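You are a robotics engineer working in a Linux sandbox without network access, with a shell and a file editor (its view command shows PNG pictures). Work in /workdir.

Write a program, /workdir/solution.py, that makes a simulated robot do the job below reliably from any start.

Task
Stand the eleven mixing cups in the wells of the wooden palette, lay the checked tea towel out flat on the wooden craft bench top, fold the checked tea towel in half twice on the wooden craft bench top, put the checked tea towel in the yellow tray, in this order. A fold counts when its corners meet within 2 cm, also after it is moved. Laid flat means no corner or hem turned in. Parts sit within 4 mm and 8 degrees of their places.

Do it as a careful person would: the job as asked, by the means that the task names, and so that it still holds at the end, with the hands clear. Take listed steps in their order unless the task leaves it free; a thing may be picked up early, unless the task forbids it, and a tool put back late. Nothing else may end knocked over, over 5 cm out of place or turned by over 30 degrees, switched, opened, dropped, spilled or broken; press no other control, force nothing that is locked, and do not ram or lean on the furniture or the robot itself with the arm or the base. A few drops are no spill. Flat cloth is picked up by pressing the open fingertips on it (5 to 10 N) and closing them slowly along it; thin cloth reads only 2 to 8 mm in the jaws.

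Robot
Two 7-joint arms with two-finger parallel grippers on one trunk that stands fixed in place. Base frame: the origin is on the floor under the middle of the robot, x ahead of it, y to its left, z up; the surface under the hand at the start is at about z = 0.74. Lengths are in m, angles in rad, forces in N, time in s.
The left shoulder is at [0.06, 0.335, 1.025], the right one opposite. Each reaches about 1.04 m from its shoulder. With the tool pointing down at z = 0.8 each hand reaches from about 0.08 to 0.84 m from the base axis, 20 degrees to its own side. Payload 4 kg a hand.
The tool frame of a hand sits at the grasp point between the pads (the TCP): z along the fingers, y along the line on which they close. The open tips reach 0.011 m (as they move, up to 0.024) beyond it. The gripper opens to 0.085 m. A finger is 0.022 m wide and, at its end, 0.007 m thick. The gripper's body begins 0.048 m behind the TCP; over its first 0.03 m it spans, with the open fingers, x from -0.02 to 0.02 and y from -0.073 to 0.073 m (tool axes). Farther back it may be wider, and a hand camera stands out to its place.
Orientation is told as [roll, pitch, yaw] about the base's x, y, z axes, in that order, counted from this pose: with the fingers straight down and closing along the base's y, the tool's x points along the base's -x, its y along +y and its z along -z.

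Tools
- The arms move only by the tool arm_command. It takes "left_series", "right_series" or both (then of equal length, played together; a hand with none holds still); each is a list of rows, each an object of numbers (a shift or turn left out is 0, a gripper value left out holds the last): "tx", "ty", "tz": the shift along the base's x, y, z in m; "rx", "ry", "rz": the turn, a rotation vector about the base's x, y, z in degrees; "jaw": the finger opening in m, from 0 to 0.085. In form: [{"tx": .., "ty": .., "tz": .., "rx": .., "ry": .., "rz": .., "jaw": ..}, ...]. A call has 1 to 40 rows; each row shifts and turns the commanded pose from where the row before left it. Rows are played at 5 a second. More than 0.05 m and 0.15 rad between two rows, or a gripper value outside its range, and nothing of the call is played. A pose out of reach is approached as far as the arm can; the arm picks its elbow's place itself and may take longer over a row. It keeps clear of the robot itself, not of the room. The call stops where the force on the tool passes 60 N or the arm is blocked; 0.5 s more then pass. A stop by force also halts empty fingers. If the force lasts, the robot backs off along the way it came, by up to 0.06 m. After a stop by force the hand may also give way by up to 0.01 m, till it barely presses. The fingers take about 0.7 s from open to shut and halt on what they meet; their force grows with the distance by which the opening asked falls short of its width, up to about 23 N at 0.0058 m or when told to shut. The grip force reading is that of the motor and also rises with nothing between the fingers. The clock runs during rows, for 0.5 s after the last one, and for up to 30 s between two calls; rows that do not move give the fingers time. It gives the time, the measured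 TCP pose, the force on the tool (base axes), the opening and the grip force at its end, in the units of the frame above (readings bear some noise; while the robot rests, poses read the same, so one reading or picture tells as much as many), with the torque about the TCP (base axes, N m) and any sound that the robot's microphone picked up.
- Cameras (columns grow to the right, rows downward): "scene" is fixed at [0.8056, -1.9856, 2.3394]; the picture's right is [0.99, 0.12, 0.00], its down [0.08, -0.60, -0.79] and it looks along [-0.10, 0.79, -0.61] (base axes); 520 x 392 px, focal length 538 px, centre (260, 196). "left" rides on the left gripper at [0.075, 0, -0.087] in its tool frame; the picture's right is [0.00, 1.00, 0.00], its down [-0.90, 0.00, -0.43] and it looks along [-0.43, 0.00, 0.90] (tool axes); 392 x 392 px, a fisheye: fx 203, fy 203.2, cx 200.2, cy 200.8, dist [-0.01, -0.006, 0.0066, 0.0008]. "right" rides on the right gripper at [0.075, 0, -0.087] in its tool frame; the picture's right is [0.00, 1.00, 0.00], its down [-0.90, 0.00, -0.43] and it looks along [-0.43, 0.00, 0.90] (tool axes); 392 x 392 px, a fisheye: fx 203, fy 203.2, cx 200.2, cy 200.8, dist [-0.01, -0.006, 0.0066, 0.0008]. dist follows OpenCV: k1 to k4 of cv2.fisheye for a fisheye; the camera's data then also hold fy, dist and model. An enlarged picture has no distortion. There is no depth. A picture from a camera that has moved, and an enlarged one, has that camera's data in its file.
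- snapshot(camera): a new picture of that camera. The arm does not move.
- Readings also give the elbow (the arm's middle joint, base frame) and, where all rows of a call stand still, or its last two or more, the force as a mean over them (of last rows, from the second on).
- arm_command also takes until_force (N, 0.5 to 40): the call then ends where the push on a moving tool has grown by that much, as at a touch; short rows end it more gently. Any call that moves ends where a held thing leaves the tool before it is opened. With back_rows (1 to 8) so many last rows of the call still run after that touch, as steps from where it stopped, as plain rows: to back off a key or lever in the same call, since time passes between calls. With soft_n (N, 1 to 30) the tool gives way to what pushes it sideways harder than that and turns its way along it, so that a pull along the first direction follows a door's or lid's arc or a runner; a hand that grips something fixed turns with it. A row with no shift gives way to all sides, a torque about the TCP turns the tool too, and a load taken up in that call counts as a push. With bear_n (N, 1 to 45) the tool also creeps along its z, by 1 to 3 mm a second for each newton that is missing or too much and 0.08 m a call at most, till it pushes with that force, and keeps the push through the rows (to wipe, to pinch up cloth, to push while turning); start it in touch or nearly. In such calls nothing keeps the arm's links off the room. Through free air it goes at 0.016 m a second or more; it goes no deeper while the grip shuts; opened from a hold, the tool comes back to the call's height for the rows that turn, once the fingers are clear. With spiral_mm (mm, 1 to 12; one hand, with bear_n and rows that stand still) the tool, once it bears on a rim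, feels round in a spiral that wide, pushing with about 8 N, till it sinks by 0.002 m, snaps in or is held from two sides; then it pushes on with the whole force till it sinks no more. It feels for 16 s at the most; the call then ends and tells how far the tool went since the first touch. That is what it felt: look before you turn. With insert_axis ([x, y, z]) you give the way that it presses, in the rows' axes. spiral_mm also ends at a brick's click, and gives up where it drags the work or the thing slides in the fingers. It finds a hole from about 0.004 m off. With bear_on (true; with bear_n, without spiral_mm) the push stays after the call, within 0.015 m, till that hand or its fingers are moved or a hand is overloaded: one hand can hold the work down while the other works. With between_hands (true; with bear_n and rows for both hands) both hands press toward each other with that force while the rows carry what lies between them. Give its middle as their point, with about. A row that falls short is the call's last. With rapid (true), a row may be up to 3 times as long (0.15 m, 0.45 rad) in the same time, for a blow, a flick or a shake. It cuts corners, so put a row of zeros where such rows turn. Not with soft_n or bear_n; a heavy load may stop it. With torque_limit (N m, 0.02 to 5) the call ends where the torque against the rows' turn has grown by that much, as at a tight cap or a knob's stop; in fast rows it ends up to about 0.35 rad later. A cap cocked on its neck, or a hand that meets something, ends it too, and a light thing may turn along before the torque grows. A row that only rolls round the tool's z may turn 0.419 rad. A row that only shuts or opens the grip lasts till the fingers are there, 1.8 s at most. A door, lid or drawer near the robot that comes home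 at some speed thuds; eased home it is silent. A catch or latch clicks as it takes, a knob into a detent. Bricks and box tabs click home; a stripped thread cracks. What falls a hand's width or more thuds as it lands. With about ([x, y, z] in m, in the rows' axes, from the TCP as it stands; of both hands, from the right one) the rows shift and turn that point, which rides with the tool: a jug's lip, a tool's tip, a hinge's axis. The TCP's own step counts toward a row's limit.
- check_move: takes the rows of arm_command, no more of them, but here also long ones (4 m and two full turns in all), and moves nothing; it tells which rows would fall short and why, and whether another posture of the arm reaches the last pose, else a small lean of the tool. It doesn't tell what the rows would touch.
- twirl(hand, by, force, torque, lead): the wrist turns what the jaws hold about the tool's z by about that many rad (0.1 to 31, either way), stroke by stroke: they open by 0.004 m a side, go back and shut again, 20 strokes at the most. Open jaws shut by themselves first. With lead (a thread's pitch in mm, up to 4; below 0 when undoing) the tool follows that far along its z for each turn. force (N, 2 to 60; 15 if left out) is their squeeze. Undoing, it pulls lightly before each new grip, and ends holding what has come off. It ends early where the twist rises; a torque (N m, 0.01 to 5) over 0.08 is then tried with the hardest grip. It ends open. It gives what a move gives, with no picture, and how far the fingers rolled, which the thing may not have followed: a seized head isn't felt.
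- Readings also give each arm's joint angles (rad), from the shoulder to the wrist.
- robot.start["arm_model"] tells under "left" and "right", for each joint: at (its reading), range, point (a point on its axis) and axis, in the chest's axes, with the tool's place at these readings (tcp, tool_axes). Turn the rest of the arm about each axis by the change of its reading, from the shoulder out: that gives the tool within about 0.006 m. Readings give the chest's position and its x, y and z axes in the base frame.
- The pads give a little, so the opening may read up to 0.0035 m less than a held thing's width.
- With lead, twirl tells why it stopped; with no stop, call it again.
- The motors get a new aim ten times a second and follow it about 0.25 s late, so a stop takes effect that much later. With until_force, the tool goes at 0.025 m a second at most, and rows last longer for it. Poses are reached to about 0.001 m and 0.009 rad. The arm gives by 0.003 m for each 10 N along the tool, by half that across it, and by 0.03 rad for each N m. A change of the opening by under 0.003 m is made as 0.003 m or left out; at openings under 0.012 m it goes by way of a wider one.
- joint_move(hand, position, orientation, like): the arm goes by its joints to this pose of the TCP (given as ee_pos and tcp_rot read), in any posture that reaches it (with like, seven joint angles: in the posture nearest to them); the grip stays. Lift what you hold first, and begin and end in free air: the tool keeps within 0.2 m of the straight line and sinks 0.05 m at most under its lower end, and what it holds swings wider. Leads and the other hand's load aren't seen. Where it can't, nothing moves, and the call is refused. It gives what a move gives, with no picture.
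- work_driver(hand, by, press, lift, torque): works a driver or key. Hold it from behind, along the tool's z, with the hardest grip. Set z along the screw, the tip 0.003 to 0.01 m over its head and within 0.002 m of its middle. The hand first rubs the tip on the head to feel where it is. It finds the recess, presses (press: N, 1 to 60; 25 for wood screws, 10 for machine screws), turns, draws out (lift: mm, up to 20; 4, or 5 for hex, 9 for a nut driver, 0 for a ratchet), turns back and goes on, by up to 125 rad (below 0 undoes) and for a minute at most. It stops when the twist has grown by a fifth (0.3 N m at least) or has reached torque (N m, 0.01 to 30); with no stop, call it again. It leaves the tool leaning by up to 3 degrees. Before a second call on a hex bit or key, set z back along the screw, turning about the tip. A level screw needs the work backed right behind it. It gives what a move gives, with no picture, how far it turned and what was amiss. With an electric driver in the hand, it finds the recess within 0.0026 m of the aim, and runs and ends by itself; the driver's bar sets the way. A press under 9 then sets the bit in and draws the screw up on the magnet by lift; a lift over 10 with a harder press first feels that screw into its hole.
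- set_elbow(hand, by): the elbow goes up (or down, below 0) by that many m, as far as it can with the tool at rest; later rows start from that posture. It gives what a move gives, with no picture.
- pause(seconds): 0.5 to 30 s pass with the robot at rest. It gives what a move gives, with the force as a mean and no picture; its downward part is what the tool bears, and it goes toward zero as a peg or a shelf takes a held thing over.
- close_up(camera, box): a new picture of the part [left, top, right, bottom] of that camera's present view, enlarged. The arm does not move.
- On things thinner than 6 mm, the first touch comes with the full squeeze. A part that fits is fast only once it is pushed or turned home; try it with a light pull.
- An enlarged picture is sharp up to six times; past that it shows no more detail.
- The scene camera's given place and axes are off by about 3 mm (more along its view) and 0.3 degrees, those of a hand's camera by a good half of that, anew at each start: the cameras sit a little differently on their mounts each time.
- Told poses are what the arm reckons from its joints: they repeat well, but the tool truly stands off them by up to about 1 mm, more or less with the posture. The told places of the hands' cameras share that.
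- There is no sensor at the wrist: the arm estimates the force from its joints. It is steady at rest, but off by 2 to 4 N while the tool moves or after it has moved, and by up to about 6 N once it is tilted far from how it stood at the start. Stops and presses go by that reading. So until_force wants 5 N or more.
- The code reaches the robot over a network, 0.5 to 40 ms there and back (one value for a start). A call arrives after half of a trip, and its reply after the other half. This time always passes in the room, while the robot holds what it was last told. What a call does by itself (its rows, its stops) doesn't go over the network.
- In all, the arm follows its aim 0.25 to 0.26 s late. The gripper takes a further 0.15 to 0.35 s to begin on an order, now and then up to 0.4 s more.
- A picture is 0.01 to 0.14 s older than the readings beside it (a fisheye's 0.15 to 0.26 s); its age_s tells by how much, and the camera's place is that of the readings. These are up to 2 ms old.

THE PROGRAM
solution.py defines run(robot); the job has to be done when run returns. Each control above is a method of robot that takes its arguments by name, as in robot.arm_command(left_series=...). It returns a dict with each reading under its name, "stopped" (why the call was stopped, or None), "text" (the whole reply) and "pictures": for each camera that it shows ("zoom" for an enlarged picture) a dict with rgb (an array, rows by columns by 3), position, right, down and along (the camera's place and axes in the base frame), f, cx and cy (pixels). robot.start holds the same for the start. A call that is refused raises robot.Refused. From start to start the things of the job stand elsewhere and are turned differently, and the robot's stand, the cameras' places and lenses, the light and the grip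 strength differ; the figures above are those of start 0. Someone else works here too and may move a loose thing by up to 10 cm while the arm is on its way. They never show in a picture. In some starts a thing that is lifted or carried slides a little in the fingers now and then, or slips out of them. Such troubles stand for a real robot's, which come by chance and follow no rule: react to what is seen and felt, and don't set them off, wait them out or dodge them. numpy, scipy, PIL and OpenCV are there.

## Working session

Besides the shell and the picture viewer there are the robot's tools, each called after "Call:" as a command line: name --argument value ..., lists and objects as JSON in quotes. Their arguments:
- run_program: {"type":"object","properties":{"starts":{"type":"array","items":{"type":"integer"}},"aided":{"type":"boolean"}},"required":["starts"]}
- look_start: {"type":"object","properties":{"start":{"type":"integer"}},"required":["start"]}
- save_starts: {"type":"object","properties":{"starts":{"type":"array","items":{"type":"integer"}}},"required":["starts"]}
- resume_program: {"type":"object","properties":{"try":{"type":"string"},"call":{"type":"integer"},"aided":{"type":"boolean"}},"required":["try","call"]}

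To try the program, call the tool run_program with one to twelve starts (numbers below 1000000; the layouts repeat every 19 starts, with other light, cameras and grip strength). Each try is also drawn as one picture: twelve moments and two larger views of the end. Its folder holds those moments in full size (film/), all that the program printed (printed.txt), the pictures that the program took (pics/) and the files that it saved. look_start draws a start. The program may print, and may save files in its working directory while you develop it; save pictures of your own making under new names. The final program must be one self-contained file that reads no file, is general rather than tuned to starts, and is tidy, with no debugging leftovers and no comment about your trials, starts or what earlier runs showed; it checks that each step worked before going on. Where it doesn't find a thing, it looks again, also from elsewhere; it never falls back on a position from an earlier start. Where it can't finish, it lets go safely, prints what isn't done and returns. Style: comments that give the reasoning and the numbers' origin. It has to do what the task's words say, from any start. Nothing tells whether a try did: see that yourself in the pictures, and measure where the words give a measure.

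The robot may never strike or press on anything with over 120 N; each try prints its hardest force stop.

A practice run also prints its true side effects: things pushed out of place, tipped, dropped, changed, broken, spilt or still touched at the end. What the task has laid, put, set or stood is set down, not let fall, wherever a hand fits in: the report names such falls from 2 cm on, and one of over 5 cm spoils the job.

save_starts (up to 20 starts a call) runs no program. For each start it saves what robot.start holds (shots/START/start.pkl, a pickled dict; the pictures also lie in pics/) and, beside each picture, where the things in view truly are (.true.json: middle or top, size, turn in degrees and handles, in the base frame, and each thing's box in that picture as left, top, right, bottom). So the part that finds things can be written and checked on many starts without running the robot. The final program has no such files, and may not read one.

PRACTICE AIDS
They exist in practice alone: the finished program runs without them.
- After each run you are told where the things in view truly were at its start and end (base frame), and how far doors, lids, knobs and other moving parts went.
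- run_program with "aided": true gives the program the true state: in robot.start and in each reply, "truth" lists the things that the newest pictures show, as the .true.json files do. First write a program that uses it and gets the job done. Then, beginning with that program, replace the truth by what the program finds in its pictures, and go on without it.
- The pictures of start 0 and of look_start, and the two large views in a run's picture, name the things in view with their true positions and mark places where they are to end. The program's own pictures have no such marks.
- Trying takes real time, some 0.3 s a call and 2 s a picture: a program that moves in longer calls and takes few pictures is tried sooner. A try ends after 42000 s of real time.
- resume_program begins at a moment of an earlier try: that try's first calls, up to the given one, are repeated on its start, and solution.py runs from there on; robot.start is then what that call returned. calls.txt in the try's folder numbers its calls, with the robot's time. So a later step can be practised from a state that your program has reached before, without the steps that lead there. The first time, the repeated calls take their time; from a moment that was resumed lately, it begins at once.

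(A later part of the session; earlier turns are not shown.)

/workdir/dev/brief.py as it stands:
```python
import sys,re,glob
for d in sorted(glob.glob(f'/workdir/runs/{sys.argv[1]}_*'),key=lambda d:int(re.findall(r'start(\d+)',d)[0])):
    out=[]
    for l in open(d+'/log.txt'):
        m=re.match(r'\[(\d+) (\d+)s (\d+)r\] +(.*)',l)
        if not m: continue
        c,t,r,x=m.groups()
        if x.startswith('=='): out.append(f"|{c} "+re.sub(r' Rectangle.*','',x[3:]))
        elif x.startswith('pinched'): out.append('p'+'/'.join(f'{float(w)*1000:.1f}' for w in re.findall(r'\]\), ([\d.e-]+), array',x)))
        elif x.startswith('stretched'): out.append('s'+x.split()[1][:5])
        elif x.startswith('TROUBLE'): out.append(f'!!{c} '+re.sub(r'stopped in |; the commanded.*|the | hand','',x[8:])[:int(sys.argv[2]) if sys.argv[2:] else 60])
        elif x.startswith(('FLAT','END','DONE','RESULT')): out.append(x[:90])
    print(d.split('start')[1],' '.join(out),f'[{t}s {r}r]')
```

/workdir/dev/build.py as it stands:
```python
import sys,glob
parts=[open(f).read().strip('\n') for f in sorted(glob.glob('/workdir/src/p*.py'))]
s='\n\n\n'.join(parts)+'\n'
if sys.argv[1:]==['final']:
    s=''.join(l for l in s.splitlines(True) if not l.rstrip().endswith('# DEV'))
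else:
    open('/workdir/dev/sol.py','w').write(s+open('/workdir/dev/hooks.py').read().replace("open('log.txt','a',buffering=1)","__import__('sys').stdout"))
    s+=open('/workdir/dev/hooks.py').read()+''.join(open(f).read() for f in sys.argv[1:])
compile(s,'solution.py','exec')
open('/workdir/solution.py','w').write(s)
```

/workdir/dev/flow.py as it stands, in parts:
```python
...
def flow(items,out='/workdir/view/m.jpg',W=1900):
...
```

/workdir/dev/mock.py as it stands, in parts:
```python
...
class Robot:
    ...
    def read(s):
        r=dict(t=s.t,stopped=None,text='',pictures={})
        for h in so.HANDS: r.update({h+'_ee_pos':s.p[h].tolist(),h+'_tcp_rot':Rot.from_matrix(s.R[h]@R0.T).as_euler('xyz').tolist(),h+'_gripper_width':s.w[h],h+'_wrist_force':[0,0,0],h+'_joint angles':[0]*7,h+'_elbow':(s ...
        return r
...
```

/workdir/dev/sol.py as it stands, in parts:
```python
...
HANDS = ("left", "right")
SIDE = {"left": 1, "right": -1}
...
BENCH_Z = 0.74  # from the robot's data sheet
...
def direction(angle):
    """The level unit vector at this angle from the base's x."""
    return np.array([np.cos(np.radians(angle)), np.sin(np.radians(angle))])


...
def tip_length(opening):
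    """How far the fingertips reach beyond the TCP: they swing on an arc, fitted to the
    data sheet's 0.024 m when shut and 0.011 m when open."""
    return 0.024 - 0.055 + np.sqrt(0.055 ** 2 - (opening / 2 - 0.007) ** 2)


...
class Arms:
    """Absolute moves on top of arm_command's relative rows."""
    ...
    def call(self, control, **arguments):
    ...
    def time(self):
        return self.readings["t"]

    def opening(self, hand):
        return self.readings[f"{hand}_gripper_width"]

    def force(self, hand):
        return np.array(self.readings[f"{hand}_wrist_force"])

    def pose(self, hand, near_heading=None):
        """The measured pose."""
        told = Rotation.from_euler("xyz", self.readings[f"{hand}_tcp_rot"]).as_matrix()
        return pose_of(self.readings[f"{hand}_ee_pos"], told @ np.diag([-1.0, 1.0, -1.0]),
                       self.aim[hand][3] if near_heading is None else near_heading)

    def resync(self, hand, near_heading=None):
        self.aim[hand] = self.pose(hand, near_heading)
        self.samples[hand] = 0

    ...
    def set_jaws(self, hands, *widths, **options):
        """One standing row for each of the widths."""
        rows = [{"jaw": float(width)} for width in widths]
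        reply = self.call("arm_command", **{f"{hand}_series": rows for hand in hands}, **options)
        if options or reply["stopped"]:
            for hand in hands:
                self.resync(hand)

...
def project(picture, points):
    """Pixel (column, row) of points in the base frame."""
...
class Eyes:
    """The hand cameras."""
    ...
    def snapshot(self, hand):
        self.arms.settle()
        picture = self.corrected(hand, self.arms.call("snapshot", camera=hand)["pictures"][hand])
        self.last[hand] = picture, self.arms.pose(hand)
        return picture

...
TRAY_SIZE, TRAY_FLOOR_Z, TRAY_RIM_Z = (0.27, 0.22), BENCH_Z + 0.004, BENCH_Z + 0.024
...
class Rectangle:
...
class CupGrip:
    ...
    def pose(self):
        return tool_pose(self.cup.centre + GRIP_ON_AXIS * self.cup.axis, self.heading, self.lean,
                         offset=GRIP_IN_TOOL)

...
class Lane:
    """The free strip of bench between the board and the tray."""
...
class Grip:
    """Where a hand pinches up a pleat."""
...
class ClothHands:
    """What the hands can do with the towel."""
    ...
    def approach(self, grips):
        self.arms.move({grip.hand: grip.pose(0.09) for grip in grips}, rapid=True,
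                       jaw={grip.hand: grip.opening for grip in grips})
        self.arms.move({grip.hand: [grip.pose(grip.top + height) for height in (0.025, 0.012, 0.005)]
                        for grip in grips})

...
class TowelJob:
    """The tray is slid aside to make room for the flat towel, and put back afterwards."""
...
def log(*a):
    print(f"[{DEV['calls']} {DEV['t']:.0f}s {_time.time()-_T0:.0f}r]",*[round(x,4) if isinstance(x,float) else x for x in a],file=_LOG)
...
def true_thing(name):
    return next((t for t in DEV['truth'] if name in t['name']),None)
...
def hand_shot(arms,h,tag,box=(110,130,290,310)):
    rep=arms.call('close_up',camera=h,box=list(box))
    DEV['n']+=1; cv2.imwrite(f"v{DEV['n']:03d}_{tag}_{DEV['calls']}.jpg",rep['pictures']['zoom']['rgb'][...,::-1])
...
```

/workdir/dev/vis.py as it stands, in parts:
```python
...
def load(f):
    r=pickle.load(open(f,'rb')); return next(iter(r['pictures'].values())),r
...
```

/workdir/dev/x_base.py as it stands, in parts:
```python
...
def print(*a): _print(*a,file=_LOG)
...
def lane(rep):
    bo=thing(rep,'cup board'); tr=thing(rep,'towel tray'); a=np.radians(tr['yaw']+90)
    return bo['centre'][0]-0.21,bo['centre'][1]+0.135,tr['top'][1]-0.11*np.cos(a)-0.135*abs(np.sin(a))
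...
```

```bash
cd /workdir && python3 dev/brief.py 036 40 | sed 's/share [0-9.]* //g; s/\[(0.04, 0.052), (0.04, 0.052)\]//g; s/RESULT/R/g; s/corners of folded towel do not meet/GAP/g; s/\.0\([],]\)/\1/g; s/box \[[^]]*\]//g'
```

```text
646 !!50 hand holds no cup |298 unravel 0 p0.0 !!303 right holds no cloth |312 unravel 1 p0.0 !!317 right holds no cloth |326 unravel 2 p3.9 |342 short 4 |353 unravel 0 p6.6 |364 short 0 |375 unravel 0 p5.5 p4.3 s0.331 |407 unravel 0 p6.2 p2.3 s0.427 |439 unravel 0 p2.0 p5.1 s0.333 |471 unravel 0 p4.3 p5.1 s0.275 |503 unravel 0 p6.2 p2.0 s0.370 |536 by hem 0.267 -1 [(0.055, 0.0), (0.04, 0.052)] p6.2/2.3 s0.292 |553 smooth 8.0 [ 0.06   -0.0166] |566 smooth 8.0 [0.06   0.0012] |579 by hem 0.32 1  p2.0/2.7 |585 edge END budget [914s 7133r]
648 !!201 a cup did not go into its well |284 unravel 0 p3.5 p2.7 s0.323 |318 by hem 0.267 -1 [(0.055, 0.0), (0.04, 0.052)] p3.5/2.4 s0.298 |335 by hem 0.214 -1  p4.1/2.7 |351 by hem 0.268 -1 [(0.055, 0.0), (0.04, 0.052)] p8.9/2.4 s0.304 |368 smooth 8.0 [ 0.06 -0.02] |381 smooth 8.0 [0.06   0.0004] |394 by hem 0.32 1  p2.7/2.7 |400 edge |413 smooth 8.0 [-0.0822  0.0095] FLAT |425 fold 1 -89 [ 0. -1.] p2.4/1.9 R [10. 12.] body [0. 7.]  |446 fold 2 [[-66, 2], [66, -2]] p5.1/3.5 R est 25.3 R [ 7. 15. 31.] body [8. 2.]  !!467 GAP |478 unravel 0 p4.3 p4.1 s0.257 |511 by hem 0.21 -1 [(0.055, 0.0), (0.04, 0.052)] p5.9/2.4 s0.219 |527 unravel 0 p4.3 |542 short 3 |553 unravel 0 p0.0 !!558 right holds no cloth |567 unravel 1 p3.5 p4.1 s0.398 |603 by hem 0.274 -1 [(0.055, 0.0), (0.04, 0.052)] p4.1/2.4 s0.303 END budget [937s 7366r]
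649 |250 unravel 0 p4.8 p1.9 s0.297 |283 by hem 0.291 -1 [(0.055, 0.0), (0.04, 0.052)] p2.4/2.4 s0.308 |300 smooth 8.0 [ 0.1079 -0.0238] |313 by hem 0.318 1  p1.9/1.9 |329 smooth 8.0 [-0.0794 -0.0012] FLAT |341 fold 1 -90 [-1.  1.] p1.9/1.9 R [ 3. 12.] body [3. 4.]  |360 fold 2 [[-69, 3], [63, -0]] p6.5/5.3 R est 16.9 R [ 4. 13. 16.] body [6. 1.]  R est 18.0 R [ 4. 13. 16.] body [6. 1.]  !!405 GAP |428 unravel 0 p5.3 p5.3 s0.268 |460 unravel 0 p5.6 |476 short 3 |487 unravel 0 p5.6 |502 short 3 |513 unravel 0 p4.3 |528 short 3 |539 unravel 0 p6.0 |554 short 4 |565 unravel 0 p4.3 p2.4 s0.289 END budget [879s 7364r]
653 |313 unravel 0 p4.8 p4.5 s0.27 |346 by hem 0.21 -1  p2.0/5.3 |362 smooth 6.0 [ 0.0849 -0.0473] |375 by hem 0.317 1  p2.8/2.5 |391 smooth 8.0 [-0.0776  0.0001] FLAT |403 fold 1 -89 [ 2. -0.] p2.0/2.0 R [2. 5.] body [3. 3.]  |422 fold 2 [[-68, -1], [63, -1]] p2.8/5.6 R est 21.6 R [ 6. 21. 30.] body [3. 5.]  !!443 GAP |454 unravel 0 p2.0 p3.1 s0.264 |486 unravel 0 p2.5 p5.3 s0.352 |518 unravel 0 p2.5 p8.4 s0.436 |554 unravel 0 p8.7 p4.5 s0.382 |587 by hem 0.267 -1 [(0.055, 0.0), (0.04, 0.052)] p2.5/2.5 s0.302 |604 smooth 8.0 [ 0.0627 -0.0089] |616 press [0.3853 0.1386] FLAT |630 fold 1 -90 [ 1. -3.] p2.0/2.0 R [2. 8.] body [2. 3.]  |649 fold 2 [[-67, -1], [65, 0]] p4.8/8.7 R est 5.1 R [ 7. 62. 99.] body [ 9. 10.]  !!670 GAP END budget [1060s 8032r]
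654 |236 unravel 0 p3.2 p9.6 s0.307 |269 by hem 0.285 -1 [(0.055, 0.0), (0.04, 0.052)] p6.8/2.4 s0.318 |286 smooth 8.0 [ 0.1562 -0.0332] |299 smooth 8.0 [ 0.06   -0.0016] |312 smooth 8.0 [-0.0686  0.0101] FLAT |324 fold 1 -90 [-1. -2.] p3.2/2.0 R [ 8. 13.] body [3. 6.]  |344 fold 2 [[-69, 5], [63, 3]] p4.4/4.4 R est 28.1 R [ 9. 18. 35.] body [13.  1.]  !!366 GAP |377 unravel 0 p4.4 p4.0 s0.286 !!399 left holds no cloth |412 unravel 0 p2.4 p4.4 s0.432 |445 by hem 0.289 -1 [(0.04, 0.052), (0.055, 0.0)] p2.8/3.6 s0.315 |462 smooth 7.5 [0.06 0.  ] |477 smooth 7.5 [0.06 0.  ] |490 by hem 0.32 1  p2.4/3.6 |496 edge |509 smooth 8.0 [-0.0902 -0.0163] |522 by hem 0.319 -1  p4.4/2.8 |538 smooth 8.0 [ 0.1021 -0.0051] FLAT |550 fold 1 -90 [-1. -4.] p3.2/4.4 R [4. 5.] body [ 2. -1.]  |570 fold 2 [[-68, -1], [64, 1]] p4.0/5.2 R est 22.0 R [ 4.  4. 23.] body [5. 4.]  !!592 GAP |603 unravel 0 p6.4 |618 short 2 END budget [911s 7358r]
656 |248 unravel 0 p1.5 p2.4 s0.334 |282 by hem 0.293 -1 [(0.055, 0.0), (0.04, 0.052)] p6.5/2.4 s0.323 |299 smooth 8.0 [ 0.1396 -0.0286] |312 smooth 8.0 [ 0.06   -0.0038] |325 smooth 8.0 [-0.07   -0.0063] FLAT |337 fold 1 -90 [-0.  0.] p2.0/2.0 R [5. 8.] body [3. 4.]  |357 fold 2 [[-69, 5], [62, 1]] p3.2/7.7 R est 24.4 R [ 7. 16. 33.] body [12.  2.]  !!379 GAP |390 unravel 0 p2.4 p5.3 s0.28 |424 smooth 6.0 [-0.151   0.0795] |437 by hem 0.211 -1  p4.1/2.4 |453 smooth 6.0 [0.0844 0.0212] FLAT |465 fold 1 2 [ 0. -3.] p2.0/2.0 R [ 9. 11.] body [3. 6.]  |484 fold 2 [[-70, -3], [62, -2]] p4.4/6.0 R est 19.8 R [ 3. 17. 34.] body [7. 5.]  !!506 GAP |517 unravel 0 p2.0 |533 short 4 |544 unravel 0 p7.7 p2.4 s0.409 |577 by hem 0.284 -1 [(0.04, 0.052), (0.055, 0.0)] p2.4/5.3 s0.356 |594 smooth 8.0 [0.0636 0.0554] FLAT |606 fold 1 89 [ 2. -3.] p2.0/2.0 R [8. 9.] body [3.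 1.]  |628 fold 2 [[-68, -0], [64, -0]] p6.5/7.1 R est 14.8 R [ 5. 16. 23.] body [-1.  1.]  R est 15.5 R [ 5. 16. 23.] body [-1.  1.]  |672 carry R est 20.3 R [ 2. 16. 23.] body [-7. -1.]  !!694 GAP END budget [1022s 7981r]
657 |261 unravel 0 p2.4 p7.2 s0.327 |294 by hem 0.315 -1  p2.4/2.4 |310 smooth 8.0 [ 0.0851 -0.0036] FLAT |322 fold 1 90 [ 1. -2.] p4.0/2.0 R [5. 6.] body [4. 2.]  |341 fold 2 [[-70, 2], [61, 1]] p5.6/7.2 R est 14.3 R [ 4.  6. 14.] body [3. 0.]  R est 13.7 R [ 4.  6. 14.] body [2. 1.]  |386 carry R est 12.1 R [5. 9. 9.] body [-1. -1.]  R est 13.0 R [5. 8. 9.] body [-1. -1.]  |475 unravel 0 p5.6 |490 short 2 |501 unravel 0 p6.0 p6.0 s0.276 |535 by hem 0.255 -1 [(0.055, 0.0), (0.04, 0.052)] p7.2/2.4 s0.272 |552 smooth 6.0 [0.1553 0.0051] |565 by hem 0.221 1  p4.8/2.4 |581 by hem 0.263 -1 [(0.055, 0.0), (0.04, 0.052)] p5.6/2.4 s0.323 |598 smooth 6.0 [ 0.1377 -0.0252] |611 by hem 0.31 -1  p2.4/2.4 |627 smooth 8.0 [ 0.0802 -0.0045] FLAT |639 fold 1 -90 [-1. -1.] p2.0/2.0 R [8. 9.] body [3. 5.]  |658 fold 2 [[-68, 3], [64, 1]] p6.4/3.2 R est 39.1 R [ 5. 16. 47.] body [21. -1.]  !!680 GAP END budget [984s 7313r]
658 |292 unravel 0 p4.4 p4.0 s0.331 |325 by hem 0.306 -1 [(0.055, 0.0), (0.04, 0.052)] p4.4/2.4 s0.321 |342 smooth 8.0 [ 0.0931 -0.0172] |355 smooth 8.0 [ 0.06   -0.0024] |368 smooth 8.0 [-0.0623 -0.0057] FLAT |381 fold 1 -90 [ 1. -2.] p2.0/2.0 R [2. 5.] body [2. 2.]  |400 fold 2 [[-68, -1], [64, 1]] p4.8/4.0 R est 18.4 R [ 8. 15. 28.] body [8. 0.]  !!421 GAP |432 unravel 0 p2.4 p4.0 s0.274 |464 unravel 0 p2.4 p4.0 s0.425 |497 by hem 0.272 -1  p2.8/4.0 |513 smooth 6.5 [0.0937 0.    ] |526 by hem 0.219 -1  p3.6/2.8 |542 smooth 6.0 [0.0838 0.0381] FLAT |554 fold 1 -1 [ 1. -1.] p2.4/3.2 R [6. 7.] body [2. 3.]  |573 fold 2 [[-68, 1], [64, 0]] p5.2/3.6 R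 est 24.0 R [ 9. 14. 29.] body [8. 5.]  !!595 GAP |606 unravel 0 p3.6 |622 short 5 |633 unravel 0 p3.6 |648 short 2 END budget [932s 7192r]
659 |251 unravel 0 p4.6 p4.6 s0.338 |285 by hem 0.307 -1 [(0.055, 0.0), (0.04, 0.052)] p6.5/2.3 s0.316 |302 smooth 8.0 [ 0.096  -0.0214] FLAT |314 fold 1 89 [-2.  1.] p1.9/1.9 R [5. 9.] body [4. 3.]  |333 fold 2 [[-68, -2], [64, -0]] p8.0/7.6 R est 19.9 R [ 7. 12. 24.] body [7. 2.]  !!354 GAP |365 unravel 0 p7.2 |380 short 2 |391 unravel 0 p6.8 |406 short 3 |417 unravel 0 p8.0 p3.4 s0.264 |449 unravel 0 p6.1 |465 short 4 |476 unravel 0 p5.7 p6.8 s0.286 |510 by hem 0.244 1 [(0.055, 0.0), (0.04, 0.052)] p5.3/4.2 s0.265 |526 unravel 0 p2.3 p4.9 s0.439 END budget [865s 7413r]
661 |360 unravel 0 p0.0 !!366 right holds no cloth |375 unravel 1 p8.3 p1.6 s0.373 |408 by hem 0.305 -1 [(0.055, 0.0), (0.04, 0.052)] p2.6/2.6 s0.316 |425 smooth 8.0 [ 0.0917 -0.0208] |438 by hem 0.32 1  p1.9/3.2 |454 smooth 8.0 [-0.0759 -0.0006] FLAT |466 fold 1 -90 [-4.  2.] p1.9/1.9 R [2. 2.] body [3. 2.]  |486 fold 2 [[-70, 3], [62, 1]] p3.2/6.1 R est 23.4 R [ 5.  8. 17.] body [0. 0.]  !!508 GAP |519 unravel 0 p2.6 p3.8 s0.260 |552 by hem 0.213 -1 [(0.055, 0.0), (0.04, 0.052)] p3.8/2.6 s0.217 |568 unravel 0 p1.9 p5.1 s0.324 |601 by hem 0.221 -1  p1.9/2.6 |617 by hem 0.238 1  p1.9/2.6 |632 unravel 0 p4.5 p2.6 s0.422 |664 unravel 0 p5.8 p3.8 s0.432 END budget [982s 7174r]
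662 |261 unravel 0 p2.0 p4.8 s0.347 |295 by hem 0.262 -1  p2.4/2.4 |311 smooth 8.0 [ 0.1258 -0.0194] FLAT |323 fold 1 -90 [ 0. -4.] p2.0/2.0 R [4. 5.] body [4. 1.]  |342 fold 2 [[-69, -1], [64, -1]] p4.8/7.2 R est 25.3 R [ 5. 17. 30.] body [6. 6.]  !!363 GAP |374 unravel 0 p5.2 p2.4 s0.296 |407 by hem 0.291 -1 [(0.055, 0.0), (0.04, 0.052)] p4.8/2.4 s0.331 |424 by hem 0.218 -1  p4.0/3.6 !!428 row 2 (left): held thing left tool |439 unravel 1 p4.4 p4.4 s0.440 |472 by hem 0.296 -1 [(0.055, 0.0), (0.04, 0.052)] p4.8/2.4 s0.350 |489 smooth 7.5 [0.06 0.  ] |502 smooth 8.0 [-0.06    0.0036] |515 by hem 0.324 -1  p5.6/2.4 |531 smooth 7.5 [0.0798 0.    ] |544 smooth 8.0 [-0.06    0.0139] |557 by hem 0.324 1  p5.2/2.4 |563 edge |576 smooth 8.0 [-0.0906  0.0029] |590 by hem 0.319 -1  p4.8/2.4 |606 smooth 8.0 [ 0.0935 -0.0165] FLAT |618 fold 1 -90 [-2. -0.] p2.0/2.0 R [6. 9.] body [4. 3.]  |637 fold 2 [[-69, 3], [63, -0]] p5.6/5.6 R est 21.8 R [ 5. 16. 32.] body [6. 3.]  !!658 GAP END budget [959s 7158r]
663 |247 unravel 0 p0.0 !!252 right holds no cloth |262 unravel 1 p40.0 !!269 row 12 (right): held thing left tool |276 unravel 2 p4.4 p3.6 s0.352 |310 by hem 0.221 -1  p2.3/4.0 |326 smooth 8.0 [0.0968 0.0086] |339 by hem 0.316 1  p3.6/2.9 |355 smooth 8.0 [-0.0829  0.0033] |368 smooth 8.0 [-0.06    0.0002] |381 by hem 0.321 1  p2.3/4.4 |387 edge |400 smooth 8.0 [-0.0805  0.0007] |413 press [0.6761 0.1913] FLAT |427 fold 1 -90 [-1.  2.] p2.0/2.0 R [2. 8.] body [5. 3.]  |446 fold 2 [[-69, -0], [64, -0]] p4.8/3.6 R est 12.9 R [11. 14. 25.] body [6. 5.]  R est 12.3 R [11. 14. 25.] body [6. 5.]  |491 carry R est 15.5 R [ 8. 13. 21.] body [6. 4.]  R est 15.5 R [ 9. 15. 21.] body [6. 4.]  |580 unravel 0 p2.0 p3.6 s0.384 |613 by hem 0.293 -1 [(0.04, 0.052), (0.055, 0.0)] p2.3/4.4 s0.309 |630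 smooth 8.0 [0.06   0.0035] FLAT |642 fold 1 -90 [-1. -0.] p2.9/2.0 R [10. 27.] body [4. 5.]  |661 fold 2 [[-69, 3], [64, 2]] p4.4/4.8 R est 24.3 R [ 8. 14. 30.] body [5. 4.]  !!682 GAP |693 unravel 0 p2.9 p4.0 s0.277 END budget [1006s 7536r]
```

```bash
cd /workdir; cat > dev/layers.py <<'E'
# true corners of each packet relative to the top one, in layer order; with the pinch readings
import sys,glob,re,numpy as np
from numpy import array
np.set_printoptions(linewidth=200,suppress=True,legacy='1.25')
def C(l): return np.array(eval(l[l.index('[['):l.index(']]')+2]))
for d in sorted(sum((glob.glob(f'/workdir/runs/{r}_*') for r in sys.argv[1:]),[])):
    L=open(d+'/log.txt').read().splitlines()
    for i,l in enumerate(L):
        if '== fold 2' not in l: continue
        s=C([x for x in L[:i] if 'TRUE' in x][-1]); k=max(np.argsort(s[:,1])[:2],key=lambda k:s[k,2]); o=[k,k^1,k^2,k^3]
        R=L[i+1:i+25]; R=R[:next((j for j,x in enumerate(R) if 'RESULT' in x or 'TROUBLE' in x),25)]
        T=[C(x)[o] for x in R if 'TRUE' in x]; P=[eval(x.split('pinched')[1]) for x in R if 'pinched' in x]; W=[eval(x.split('lifted')[1]) for x in R if 'lifted' in x]
        W+=[eval(x[x.rindex('['):]) for x in R if ' tips ' in x]
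        if len(T)<3: continue
        far=np.argsort([-p[1][0] for p in P[0]]); f=lambda a:' '.join(f'{v*1000:3.0f}' for v in a)
        g=np.linalg.norm(T[-1][:,None]-T[-1],axis=-1).max()
        print(d[-12:].replace('_start','/'),l.split()[0][1:].rjust(3),f'g{g*1000:3.0f} w',' '.join('/'.join(f'{w[j]*1000:.1f}' for j in far) for w in [[p[2] for p in P[0]]]+W[:2]),'F','/'.join(f'{P[0][j][3][2]:2.0f}' for j in far),'| hang dz',f(T[0][1:,2]-T[0][0,2]),'| v',f(T[-1][1:,1]-T[-1][0,1]),'| u',f(T[-1][1:,0]-T[-1][0,0]))
E
python3 dev/layers.py 019 026 027 036
```

```text
/019/81  29 g 12 w 5.9/7.7 3.3/5.5 3.3/5.3 F  8/ 9 | hang dz -15 -16 -14 | v  -9  -8   0 | u   2   2   0
026/570 441 g 16 w 5.3/5.5 4.3/4.3 4.3/4.3 F 10/ 9 | hang dz -14 -26 -21 | v  -6  -3   9 | u  -8  -4  -7
026/574 376 g 62 w 5.1/8.0 4.8/7.0 4.8/7.0 F  8/ 9 | hang dz   1 -54 -10 | v   8 -22   9 | u  -7  47  -5
026/578 320 g 65 w 6.0/6.8 6.0/5.6 4.8/5.2 F  9/11 | hang dz -15 -12  27 | v -11  10  46 | u  -2   9 -33
027/609 166 g 44 w 3.1/4.3 3.1/4.3 3.1/3.9 F  9/ 9 | hang dz -35  -9  -6 | v -32  -1  10 | u  11   2  -2
027/612 138 g 26 w 9.9/4.4 3.5/4.4 3.5/4.4 F  9/ 9 | hang dz  -4  -3  -1 | v   1   7  18 | u  -3 -10 -18
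027/614 124 g 10 w 4.0/4.4 3.5/4.4 3.5/4.4 F 10/ 9 | hang dz -14 -18 -16 | v   2   3   9 | u  -4   2  -4
027/616 199 g 24 w 9.5/6.5 6.1/3.4 3.0/3.4 F 10/11 | hang dz -13 -18 -15 | v -10  -4   4 | u -22   1  -2
027/617 209 g 30 w 4.7/4.0 4.0/3.5 4.0/3.5 F  9/ 9 | hang dz  -7 -31 -10 | v  -2  -7   3 | u   3  27  -1
027/619 149 g280 w 55.2/52.4 55.2/54.7 55.2/54.7 F -1/ 4 | hang dz  -2  -2   0 | v  -3 277 273 | u  -2   7   8
027/624 191 g 43 w 9.7/3.9 9.4/3.9 9.0/3.9 F  9/10 | hang dz  -7 -21   3 | v  -2 -10  31 | u   4  -6   6
027/626 228 g302 w 58.9/68.8 61.2/60.0 61.2/59.7 F  4/-2 | hang dz  -3  -3  -3 | v -10 278 287 | u  17 -36 -38
027/633 213 g 13 w 4.8/5.3 4.4/4.8 4.4/4.8 F 10/ 8 | hang dz  -9  -8  -7 | v  -2   2  11 | u  -1   2  -1
036/648 446 g 31 w 5.1/3.5 2.7/3.5 2.7/3.5 F  8/10 | hang dz -20  -8  -4 | v -10   5  18 | u   3  -4 -11
036/649 360 g 16 w 6.5/5.3 3.2/4.3 3.2/4.3 F  8/12 | hang dz -17 -11  -9 | v  -9   3   7 | u  -3  -6  -6
036/653 422 g 30 w 2.8/5.6 2.8/2.8 2.8/2.8 F  9/ 9 | hang dz  -7 -39  -6 | v  -5  12  15 | u  -2  22  -8
036/653 649 g 99 w 4.8/8.7 2.8/8.1 2.8/2.5 F  8/ 9 | hang dz -39 -33 -12 | v -36  35  -3 | u  50  93   6
036/654 344 g 35 w 4.4/4.4 4.0/4.4 4.0/4.4 F 10/ 9 | hang dz -24  -7  -6 | v -19   6  14 | u   3  -4  -9
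036/654 570 g 23 w 4.0/5.2 4.0/4.8 4.0/4.8 F  9/10 | hang dz  -8 -12  -4 | v  -3   0  19 | u   3   3  -1
036/656 357 g 33 w 3.2/7.7 3.2/4.1 3.2/4.1 F  8/ 9 | hang dz  19  18  18 | v  16  32  22 | u  -6  -8  -9
036/656 484 g 34 w 4.4/6.0 4.4/3.2 4.4/3.2 F 10/ 8 | hang dz -14 -21  -3 | v  -9 -11  20 | u  13  12  -1
036/656 628 g 23 w 6.5/7.1 4.4/4.1 4.1/4.1 F  9/ 9 | hang dz -13 -19  -8 | v  -7 -10  12 | u   2   5   0
036/657 341 g 14 w 5.6/7.2 3.6/4.4 3.2/4.4 F  9/ 9 | hang dz  -7  -8  -5 | v   1   3  12 | u  -2   2  -3
036/657 658 g 47 w 6.4/3.2 3.2/3.2 3.2/3.2 F  9/10 | hang dz -33  -3  -4 | v -31   4  14 | u   9   2  -6
036/658 400 g 28 w 4.8/4.0 3.2/3.6 3.2/3.6 F  9/10 | hang dz  -3 -21  -8 | v   4 -12  13 | u  -1   9  -3
036/658 573 g 29 w 5.2/3.6 4.8/3.6 4.8/3.6 F  9/10 | hang dz -17  -9  -6 | v -12  -1  14 | u   5   7  -7
036/659 333 g 24 w 8.0/7.6 7.6/5.7 7.6/5.7 F  9/10 | hang dz  -1 -13   5 | v   0 -10  13 | u   6   2  -5
036/661 486 g 17 w 3.2/6.1 3.2/3.5 3.2/3.5 F  9/ 8 | hang dz -19 -21 -19 | v -16 -13  -5 | u   5   1   0
036/662 342 g 30 w 4.8/7.2 3.2/4.0 3.2/3.6 F  9/ 9 | hang dz  -4 -35  -2 | v  -1   0  16 | u   5  16  -9
036/662 637 g 32 w 5.6/5.6 3.6/3.6 3.6/3.6 F  8/ 8 | hang dz -23  -7  -8 | v -14   5  13 | u   9  -1  -9
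036/663 446 g 25 w 4.8/3.6 4.8/3.6 4.8/3.6 F  9/ 8 | hang dz   9  -3 -17 | v   5  14  -9 | u -13  -8   2
036/663 661 g 30 w 4.4/4.8 4.4/3.6 4.0/3.6 F  9/ 9 | hang dz -20   2  -8 | v -13   7  13 | u   5  -3 -10
```

```bash
cd /workdir && cat dev/pick.sh dev/flow.py; python3 dev/flow.py 0.62 $(sh dev/pick.sh 036 657 341 362 'pleat') $(sh dev/pick.sh 036 657 658 680 'pleat') $(sh dev/pick.sh 036 654 344 366 'pleat') / $(sh dev/pick.sh 036 653 422 443 'pleat') $(sh dev/pick.sh 036 662 342 363 'pleat') $(sh dev/pick.sh 036 649 360 380 'pleat') / $(sh dev/pick.sh 036 657 342 362 'towel') $(sh dev/pick.sh 036 657 659 680 'towel') $(sh dev/pick.sh 036 654 345 366 'towel')  $(sh dev/pick.sh 036 653 423 443 'towel') $(sh dev/pick.sh 036 662 343 363 'towel') $(sh dev/pick.sh 036 649 361 382 'towel') $(sh dev/pick.sh 036 657 341 362 'laid') $(sh dev/pick.sh 036 657 341 362 'held')
```

```text
# sh dev/pick.sh RUN START FROM TO [pattern]
ls /workdir/runs/$1_start$2/v*${5}*.jpg | awk -F_ -v a=$3 -v b=$4 '{n=$NF+0; if(n>=a&&n<=b)print}'
# flow montage: python3 dev/flow.py scale files... (keeps metric scale; a '/' argument starts a new row)
import sys,cv2,numpy as np,os
def flow(items,out='/workdir/view/m.jpg',W=1900):
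    rows=[[]]
    for it in items:
        if it is None: rows.append([]); continue
        if sum(i.shape[1]+2 for i in rows[-1])+it.shape[1]>W: rows.append([])
        rows[-1].append(it)
    rows=[r for r in rows if r]; M=np.zeros((sum(max(i.shape[0] for i in r)+2 for r in rows),max(sum(i.shape[1]+2 for i in r) for r in rows),3),np.uint8); y=0
    for r in rows:
        x=0
        for i in r: M[y:y+i.shape[0],x:x+i.shape[1]]=i; x+=i.shape[1]+2
        y+=max(i.shape[0] for i in r)+2
    cv2.imwrite(out,M,[cv2.IMWRITE_JPEG_QUALITY,90]); print(M.shape)
if __name__=='__main__':
    k=float(sys.argv[1]); items=[]
    for f in sys.argv[2:]:
        if f=='/': items.append(None); continue
        i=cv2.imread(f)
        if i is None: continue
        i=cv2.resize(i,None,fx=k,fy=k,interpolation=cv2.INTER_AREA); s=f.split('start')[-1].split('/')[0]+':'+os.path.basename(f)[:-4].split('_')[-1]
        for c,t in(((0,0,0),3),((0,255,0),1)): cv2.putText(i,s,(2,12),0,0.45,c,t)
        items.append(i)
    flow(items)
(735, 1470, 3)
```

View /workdir/view/m.jpg

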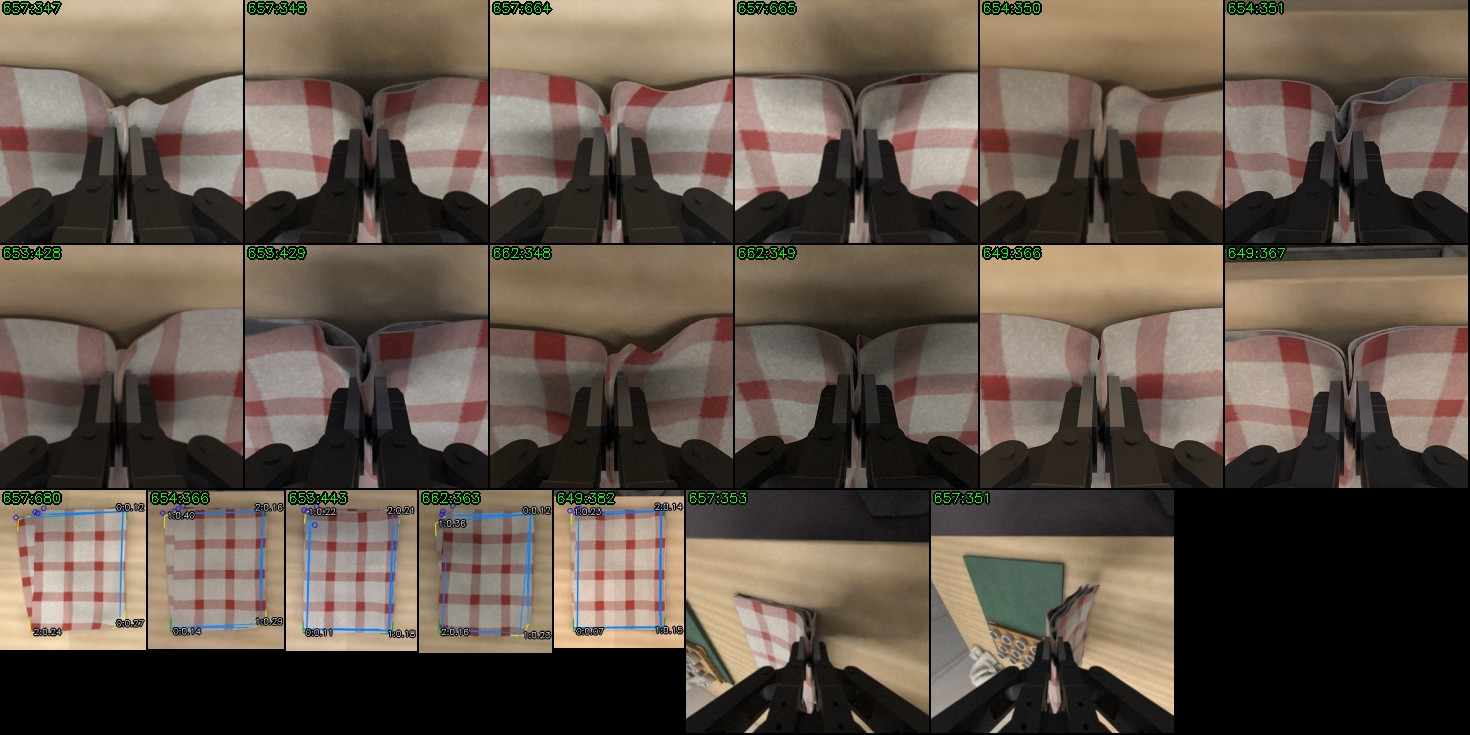

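```bash
cd /workdir && grep -h "== fold 2" runs/027_start6{09,12,14,33}/log.txt runs/036_start6{49,59,57}/log.txt | cut -c1-60; cat dev/y8.py dev/l610.sh; sed -n '136,140p' runs/027_start612/calls.txt | cut -c1-150; grep -h "green board\|yellow tray" runs/027_start612/log.txt | cut -c1-140; python3 - <<'E'
import pickle,glob
d=pickle.load(open(sorted(glob.glob('/workdir/runs/027_start612/d*_towel.pkl'))[3],'rb')); print(d['edge_x'],d['pictures'][0]['cast'])
E
grep cast runs/027_start612/log.txt
```

```text
[166 252s 2741r] == fold 2 [-0.0048  0.0025]
[138 216s 2621r] == fold 2 [-0.0037 -0.0011]
[124 192s 2362r] == fold 2 [-0.0031  0.0059]
[213 290s 3084r] == fold 2 [-0.0049  0.0014]
[360 486s 2957r] == fold 2 [[-69.0, 3.0], [63.0, -0.0]]
[333 462s 2602r] == fold 2 [[-68.0, -2.0], [64.0, -0.0]]
[341 459s 2506r] == fold 2 [[-70.0, 2.0], [61.0, 1.0]]
[658 932s 6500r] == fold 2 [[-68.0, 3.0], [64.0, 1.0]]
# resume experiments on start 610 (flat, c3 tucked)
def setup(robot):
    global _T0
    _T0=_time.time()
    eyes=Eyes(Arms(robot)); arms=eyes.arms
    eyes.cast={'right':np.array([0.0605,0.088]),'left':np.array([0.0163,0.0667])}
    for h in HANDS: arms.resync(h,-45*SIDE[h]); eyes.snapshot(h)
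    job=TowelJob.__new__(TowelJob); job.eyes=eyes
    job.lane=Lane(EDGE,-0.349,Rectangle(np.array([0.5197,0.2776]),0,TRAY_SIZE)); job.hands=ClothHands(eyes,job.lane)
    job.tray_home=Rectangle(np.array([0.5198,0.1854]),8.2,TRAY_SIZE); job.tray_aside=job.lane.tray
    return job
def zoom_at(eyes,h,p,r,tag):
    pic=eyes.snapshot(h); p=p() if callable(p) else p; u,v=project(pic,p); w=max(203*r/np.linalg.norm(p-pic['position']),20)
    log('zoom',tag,p,u,v)
    if w<u<392-w and w<v<392-w: hand_shot(eyes.arms,h,tag,[float(x) for x in (u-w,v-w,u+w,v+w)])
def corner3():
    t=true_thing('tea towel')
    if t: DEV['c3']=np.array(t['own_corners'][3])
    return DEV['c3']
def run(robot):
    import traceback
    try: experiment(setup(robot))
    except Exception: log('CRASH',traceback.format_exc())
cd /workdir; d=$(ls -d runs/*_start610 | tail -1); date; grep -v zoom $d/log.txt | cut -c1-200; python3 dev/flow.py 0.65 $d/v*.jpg
136 216.8 s close_up
137 216.9 s close_up
138 216.9 s close_up
139 217.5 s check_move
140 221.6 s arm_command
[10 21s 79r] green board Rectangle(centre=array([ 0.5626, -0.3767]), angle=-0.349365234375, size=(0.3464112548828125, 0.2685315856933594))
[13 23s 88r] green board Rectangle(centre=array([ 0.5633, -0.3767]), angle=0.0, size=(0.34649993896484377, 0.26699993896484375))
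[17 28s 105r] yellow tray Rectangle(centre=array([0.5636, 0.2125]), angle=-13.4310302734375, size=(0.26797235107421874, 0.21751795959472656)
[20 30s 115r] yellow tray Rectangle(centre=array([0.5639, 0.2128]), angle=-13.392494201660156, size=(0.26793862915039063, 0.2188119201660156
[24 33s 125r] yellow tray Rectangle(centre=array([0.5643, 0.213 ]), angle=-13.240516662597656, size=(0.2680618896484375, 0.2188470764160156)
[36 48s 184r] yellow tray Rectangle(centre=array([0.5639, 0.3795]), angle=0.0, size=(0.26699993896484375, 0.21749996948242187))
[163 256s 2972r] yellow tray Rectangle(centre=array([0.5654, 0.3802]), angle=0.0, size=(0.267, 0.2175))
[175 272s 3029r] yellow tray Rectangle(centre=array([0.4614, 0.2052]), angle=-0.38452911376953125, size=(0.27042681884765624, 0.217666244506
[207 312s 3413r] yellow tray Rectangle(centre=array([0.4636, 0.2052]), angle=0.0, size=(0.2654999694824219, 0.216))
[219 326s 3483r] yellow tray Rectangle(centre=array([0.5647, 0.2144]), angle=-13.650421142578125, size=(0.2681832275390625, 0.21856130981445
0.3485839755601038 [ 0.00242653 -0.02080267]
[3 9s 34r] cast right [ 0.0024 -0.0208]
[6 18s 68r] cast left [ 0.0093 -0.0238]
```

```bash
cd /workdir && grep -h "cast\|green board\|yellow tray\|== fold 2" runs/036_start658/log.txt | cut -c1-140; grep -B3 -A3 -m1 "== fold 2" runs/036_start658/log.txt | cut -c1-220; sed -n '398,403p' runs/036_start658/calls.txt; python3 - <<'E'
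import pickle,glob
d=pickle.load(open(sorted(glob.glob('/workdir/runs/036_start658/d*_towel.pkl'))[3],'rb')); print(d['edge_x'])
E
```

```text
[3 9s 27r] cast right [0.0251 0.0492]
[6 18s 51r] cast left [0.1237 0.1046]
[10 21s 59r] green board Rectangle(centre=array([ 0.5122, -0.3787]), angle=0.0, size=(0.3465, 0.2655))
[28 37s 117r] green board Rectangle(centre=array([ 0.5085, -0.3787]), angle=0.0, size=(0.3465, 0.264))
[203 266s 849r] green board Rectangle(centre=array([ 0.51  , -0.3788]), angle=0.0, size=(0.34349993896484377, 0.26399993896484375))
[247 311s 996r] green board Rectangle(centre=array([ 0.51  , -0.3787]), angle=0.0, size=(0.3435, 0.264))
[266 325s 1052r] yellow tray Rectangle(centre=array([0.5296, 0.2884]), angle=28.49563980102539, size=(0.267723876953125, 0.21732789611816405
[269 327s 1059r] yellow tray Rectangle(centre=array([0.5299, 0.2885]), angle=28.53998374938965, size=(0.2674752197265625, 0.2171010894775390
[273 330s 1068r] yellow tray Rectangle(centre=array([0.5298, 0.2889]), angle=28.739797592163086, size=(0.2678803405761719, 0.217223205566406
[285 343s 1115r] yellow tray Rectangle(centre=array([0.5277, 0.3811]), angle=0.0, size=(0.2685, 0.216))
[400 518s 2909r] == fold 2 [[-68.0, -1.0], [64.0, 1.0]]
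[425 560s 3336r] yellow tray Rectangle(centre=array([0.5277, 0.3811]), angle=0.0, size=(0.267, 0.216))
[573 796s 5620r] == fold 2 [[-68.0, 1.0], [64.0, 0.0]]
[599 843s 6073r] yellow tray Rectangle(centre=array([0.5277, 0.3811]), angle=0.0, size=(0.267, 0.216))
[400 518s 2909r] look [([0.353, -0.189], 1, 0.06), ([0.352, 0.107], 0, 0.07), ([0.549, 0.108], 1, 0.1), ([0.549, -0.187], 2, 0.11)] hems [6.0, 6.0, 4.0, 4.0, 4.0, 6.0, 4.0, 6.0]
[400 518s 2909r]   TRUE  [[0.355, -0.188, 0.741], [0.355, -0.189, 0.746], [0.353, 0.106, 0.742], [0.355, 0.107, 0.741]] 0.53 0.747
[400 518s 2909r] RESULT [2. 5.] share 0.511 body [2. 2.] box [4. 4.]
[400 518s 2909r] == fold 2 [[-68.0, -1.0], [64.0, 1.0]]
[401 518s 2912r]   ridge [('left', array([ 0.5153, -0.0398]), 1, 0), ('right', array([ 0.3832, -0.041 ]), 181, -10)]
[404 535s 3101r] pinched [('left', array([ 0.5153, -0.0398]), 0.0048, array([-0.6,  1.6,  9. ]), 0.7662), ('right', array([ 0.3832, -0.041 ]), 0.004, array([ 0.7,  1. , 10.1]), 0.7673)]
[405 537s 3135r]   lifted [0.0032, 0.0036]
398 517.9 s close_up
399 517.9 s close_up
400 517.9 s close_up
401 518.8 s check_move
402 522.7 s arm_command
403 524.2 s arm_command
0.29836469747498817
```

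```bash
cd /workdir && cat > dev/y9.py <<'E'
# resume experiments on 036_start658 call 400 (strip; c1 on top at the near right)
def setup(robot):
    global _T0
    _T0=_time.time()
    eyes=Eyes(Arms(robot)); arms=eyes.arms
    eyes.cast={'right':np.array([0.0251,0.0492]),'left':np.array([0.1237,0.1046])}
    for h in HANDS: arms.resync(h,-45*SIDE[h]); eyes.snapshot(h)
    job=TowelJob.__new__(TowelJob); job.eyes=eyes; job.done=set()
    job.lane=Lane(0.298,-0.244,Rectangle(np.array([0.5277,0.3811]),0,TRAY_SIZE)); job.hands=ClothHands(eyes,job.lane)
    job.tray_home=Rectangle(np.array([0.5298,0.2889]),28.6,TRAY_SIZE); job.tray_aside=job.lane.tray
    DEV['C0']=corners(); DEV['arms']=arms
    return job
def corners(): return np.array(true_thing('tea towel')['own_corners'])[[1,0,3,2]]*1000
def moved(tag):
    a=DEV['arms']; D=(corners()-DEV['C0']).round().astype(int)
    log('MOVED',tag,'y',D[:,1],'x',D[:,0],'w',[round(a.opening(h)*1000,1) for h in HANDS],'F',[round(a.force(h)[2]) for h in HANDS],'tip',[round((a.pose(h)[2]-tip_length(a.opening(h))-BENCH_Z)*1000,1) for h in HANDS])
def stack(tag):
    C=corners(); D=(C[1:]-C[0]).round().astype(int)
    log('STACK',tag,'gap',round(np.linalg.norm(C[:,None]-C,axis=-1).max()),'u',D[:,0],'v',D[:,1],'z',D[:,2],'w',[round(DEV['arms'].opening(h)*1000,1) for h in HANDS])
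def zoom_at(eyes,h,p,r,tag):
    pic=eyes.snapshot(h); u,v=project(pic,p); w=max(203*r/np.linalg.norm(p-pic['position']),20)
    if w<u<392-w and w<v<392-w: hand_shot(eyes.arms,h,tag,[float(x) for x in (u-w,v-w,u+w,v+w)])
def run(robot):
    import traceback
    try: experiment(setup(robot))
    except Exception: log('CRASH',traceback.format_exc())
E
cat > dev/e5.py <<'E'
def experiment(job):
    hands=job.hands; arms=hands.arms
    grips=[Grip('left',np.array([0.5153,-0.0398]),direction(1),np.zeros(2),0.072,heading=1,lean=0),Grip('right',np.array([0.3832,-0.041]),direction(181),np.zeros(2),0.072,heading=181,lean=-10)]
    hands.approach(grips); moved('down')
    arms.set_jaws(HANDS,*[0.072]*6,bear_n=9); moved('pressed')
    W=np.linspace(0.072,0,15)[1:]
    for i in range(0,14,2):
        arms.call('arm_command',**{h+'_series':[dict(tz=-0.0001,jaw=float(w)) for w in W[i:i+2]] for h in HANDS},bear_n=9); moved(i)
        for h in HANDS: hand_shot(arms,h,'p',(80,110,320,290))
E
cat > dev/l658.sh <<'E'
cd /workdir; d=$(ls -d runs/*_start658 | tail -1); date; grep -v "TRUE\|\] look\| tips " $d/log.txt | cut -c1-170; python3 dev/flow.py ${1:-0.6} $d/v*.jpg
E
python3 dev/build.py dev/y9.py dev/e5.py
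```

```text
(no output)
```

Call:
resume_program --try "036_start658" --call 400 --aided true

```text
start 658: the program ran to its end; ended at 538 s after 26 calls; force stops 0; side effects: towel tray was pushed out of place; cup towel is still touched; picture: runs/037_start658/film.png
truly, at the start (base frame, m): mixing cup middle [0.349, -0.29, 0.764], turned -65.0 degrees; mixing cup middle [0.35, -0.347, 0.764], turned -13.0 degrees; mixing cup middle [0.32, -0.41, 0.758], turned -118.0 degrees; mixing cup middle [0.363, -0.491, 0.764], turned -48.0 degrees; mixing cup middle [0.424, -0.314, 0.764], turned -90.0 degrees; mixing cup middle [0.424, -0.38, 0.764], turned -90.0 degrees; mixing cup middle [0.424, -0.446, 0.764], turned -90.0 degrees; mixing cup middle [0.523, -0.212, 0.756], turned 7.0 degrees; mixing cup middle [0.48, -0.347, 0.764], turned -90.0 degrees; mixing cup middle [0.48, -0.413, 0.764], turned -90.0 degrees; mixing cup middle [0.48, -0.479, 0.764], turned -90.0 degrees; checked tea towel middle [0.582, -0.093, 0.757], its own corners [[0.558, -0.131, 0.741], [0.527, 0.016, 0.747], [0.579, 0.001, 0.753], [0.689, -0.182, 0.741]], 28% lying open; wooden craft bench top top [0.695, -0.055, 0.74], turned -90.0 degrees; towel tray top [0.529, 0.285, 0.744], turned -61.0 degrees; cup board middle [0.51, -0.38, 0.748], turned -90.0 degrees; wooden palette middle [0.6, -0.38, 0.758], turned -90.0 degrees
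truly, at the end (base frame, m): mixing cup middle [0.553, -0.458, 0.769], turned -68.0 degrees; mixing cup middle [0.6, -0.328, 0.769], turned 16.0 degrees; mixing cup middle [0.553, -0.354, 0.769], turned 149.0 degrees; mixing cup middle [0.601, -0.381, 0.769], turned -48.0 degrees; mixing cup middle [0.648, -0.354, 0.769], turned -90.0 degrees; mixing cup middle [0.601, -0.432, 0.769], turned -90.0 degrees; mixing cup middle [0.648, -0.303, 0.769], turned -90.0 degrees; mixing cup middle [0.552, -0.407, 0.769], turned -108.0 degrees; mixing cup middle [0.648, -0.458, 0.769], turned -90.0 degrees; mixing cup middle [0.552, -0.303, 0.769], turned -98.0 degrees; mixing cup middle [0.649, -0.406, 0.769], turned -90.0 degrees; checked tea towel middle [0.453, -0.038, 0.744], its own corners [[0.355, -0.15, 0.741], [0.352, -0.134, 0.747], [0.367, 0.083, 0.742], [0.37, 0.085, 0.741]], 40% lying open; wooden craft bench top top [0.695, -0.055, 0.74], turned -90.0 degrees; towel tray top [0.527, 0.378, 0.744], turned -90.0 degrees; cup board middle [0.51, -0.38, 0.748], turned -90.0 degrees; wooden palette middle [0.6, -0.38, 0.758], turned -90.0 degrees
```

```bash
sh /workdir/dev/l658.sh 0.68
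```

```text
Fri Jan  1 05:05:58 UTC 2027
[4 524s 17r] MOVED down y [0 0 0 0] x [0 0 0 0] w [72.4, 72.4] F [-1, 2] tip [5.0, 7.3]
[5 526s 40r] MOVED pressed y [0 0 0 0] x [2 2 3 2] w [72.0, 73.2] F [8, 9] tip [1.7, 3.0]
[6 528s 58r]   !! arm_command stopped in row 2 (right hand): the held thing left the tool; the commanded pose is now the measured one
[6 528s 58r] MOVED 0 y [ 8  8 -3 -3] x [1 2 6 6] w [60.0, 62.0] F [2, 2] tip [2.0, 3.7]
[9 530s 85r] MOVED 2 y [16 15 -7 -7] x [1 2 9 9] w [50.4, 51.6] F [9, 10] tip [1.8, 2.9]
[12 531s 109r] MOVED 4 y [ 24  22 -11 -11] x [-1  0 11 10] w [39.6, 40.4] F [10, 9] tip [2.0, 2.9]
[15 533s 137r] MOVED 6 y [ 31  28 -16 -17] x [-1  0 11 11] w [28.8, 29.2] F [10, 10] tip [1.9, 3.2]
[18 534s 165r] MOVED 8 y [ 37  34 -21 -21] x [-2  0 12 11] w [18.4, 18.4] F [9, 10] tip [2.3, 2.8]
[21 536s 187r] MOVED 10 y [ 43  37 -21 -21] x [-2  0 15 14] w [8.8, 9.2] F [10, 10] tip [2.4, 3.0]
[24 538s 220r] MOVED 12 y [ 55  38 -22 -23] x [-3  0 15 14] w [3.6, 3.6] F [9, 10] tip [2.3, 3.0]
(538, 1883, 3)
```

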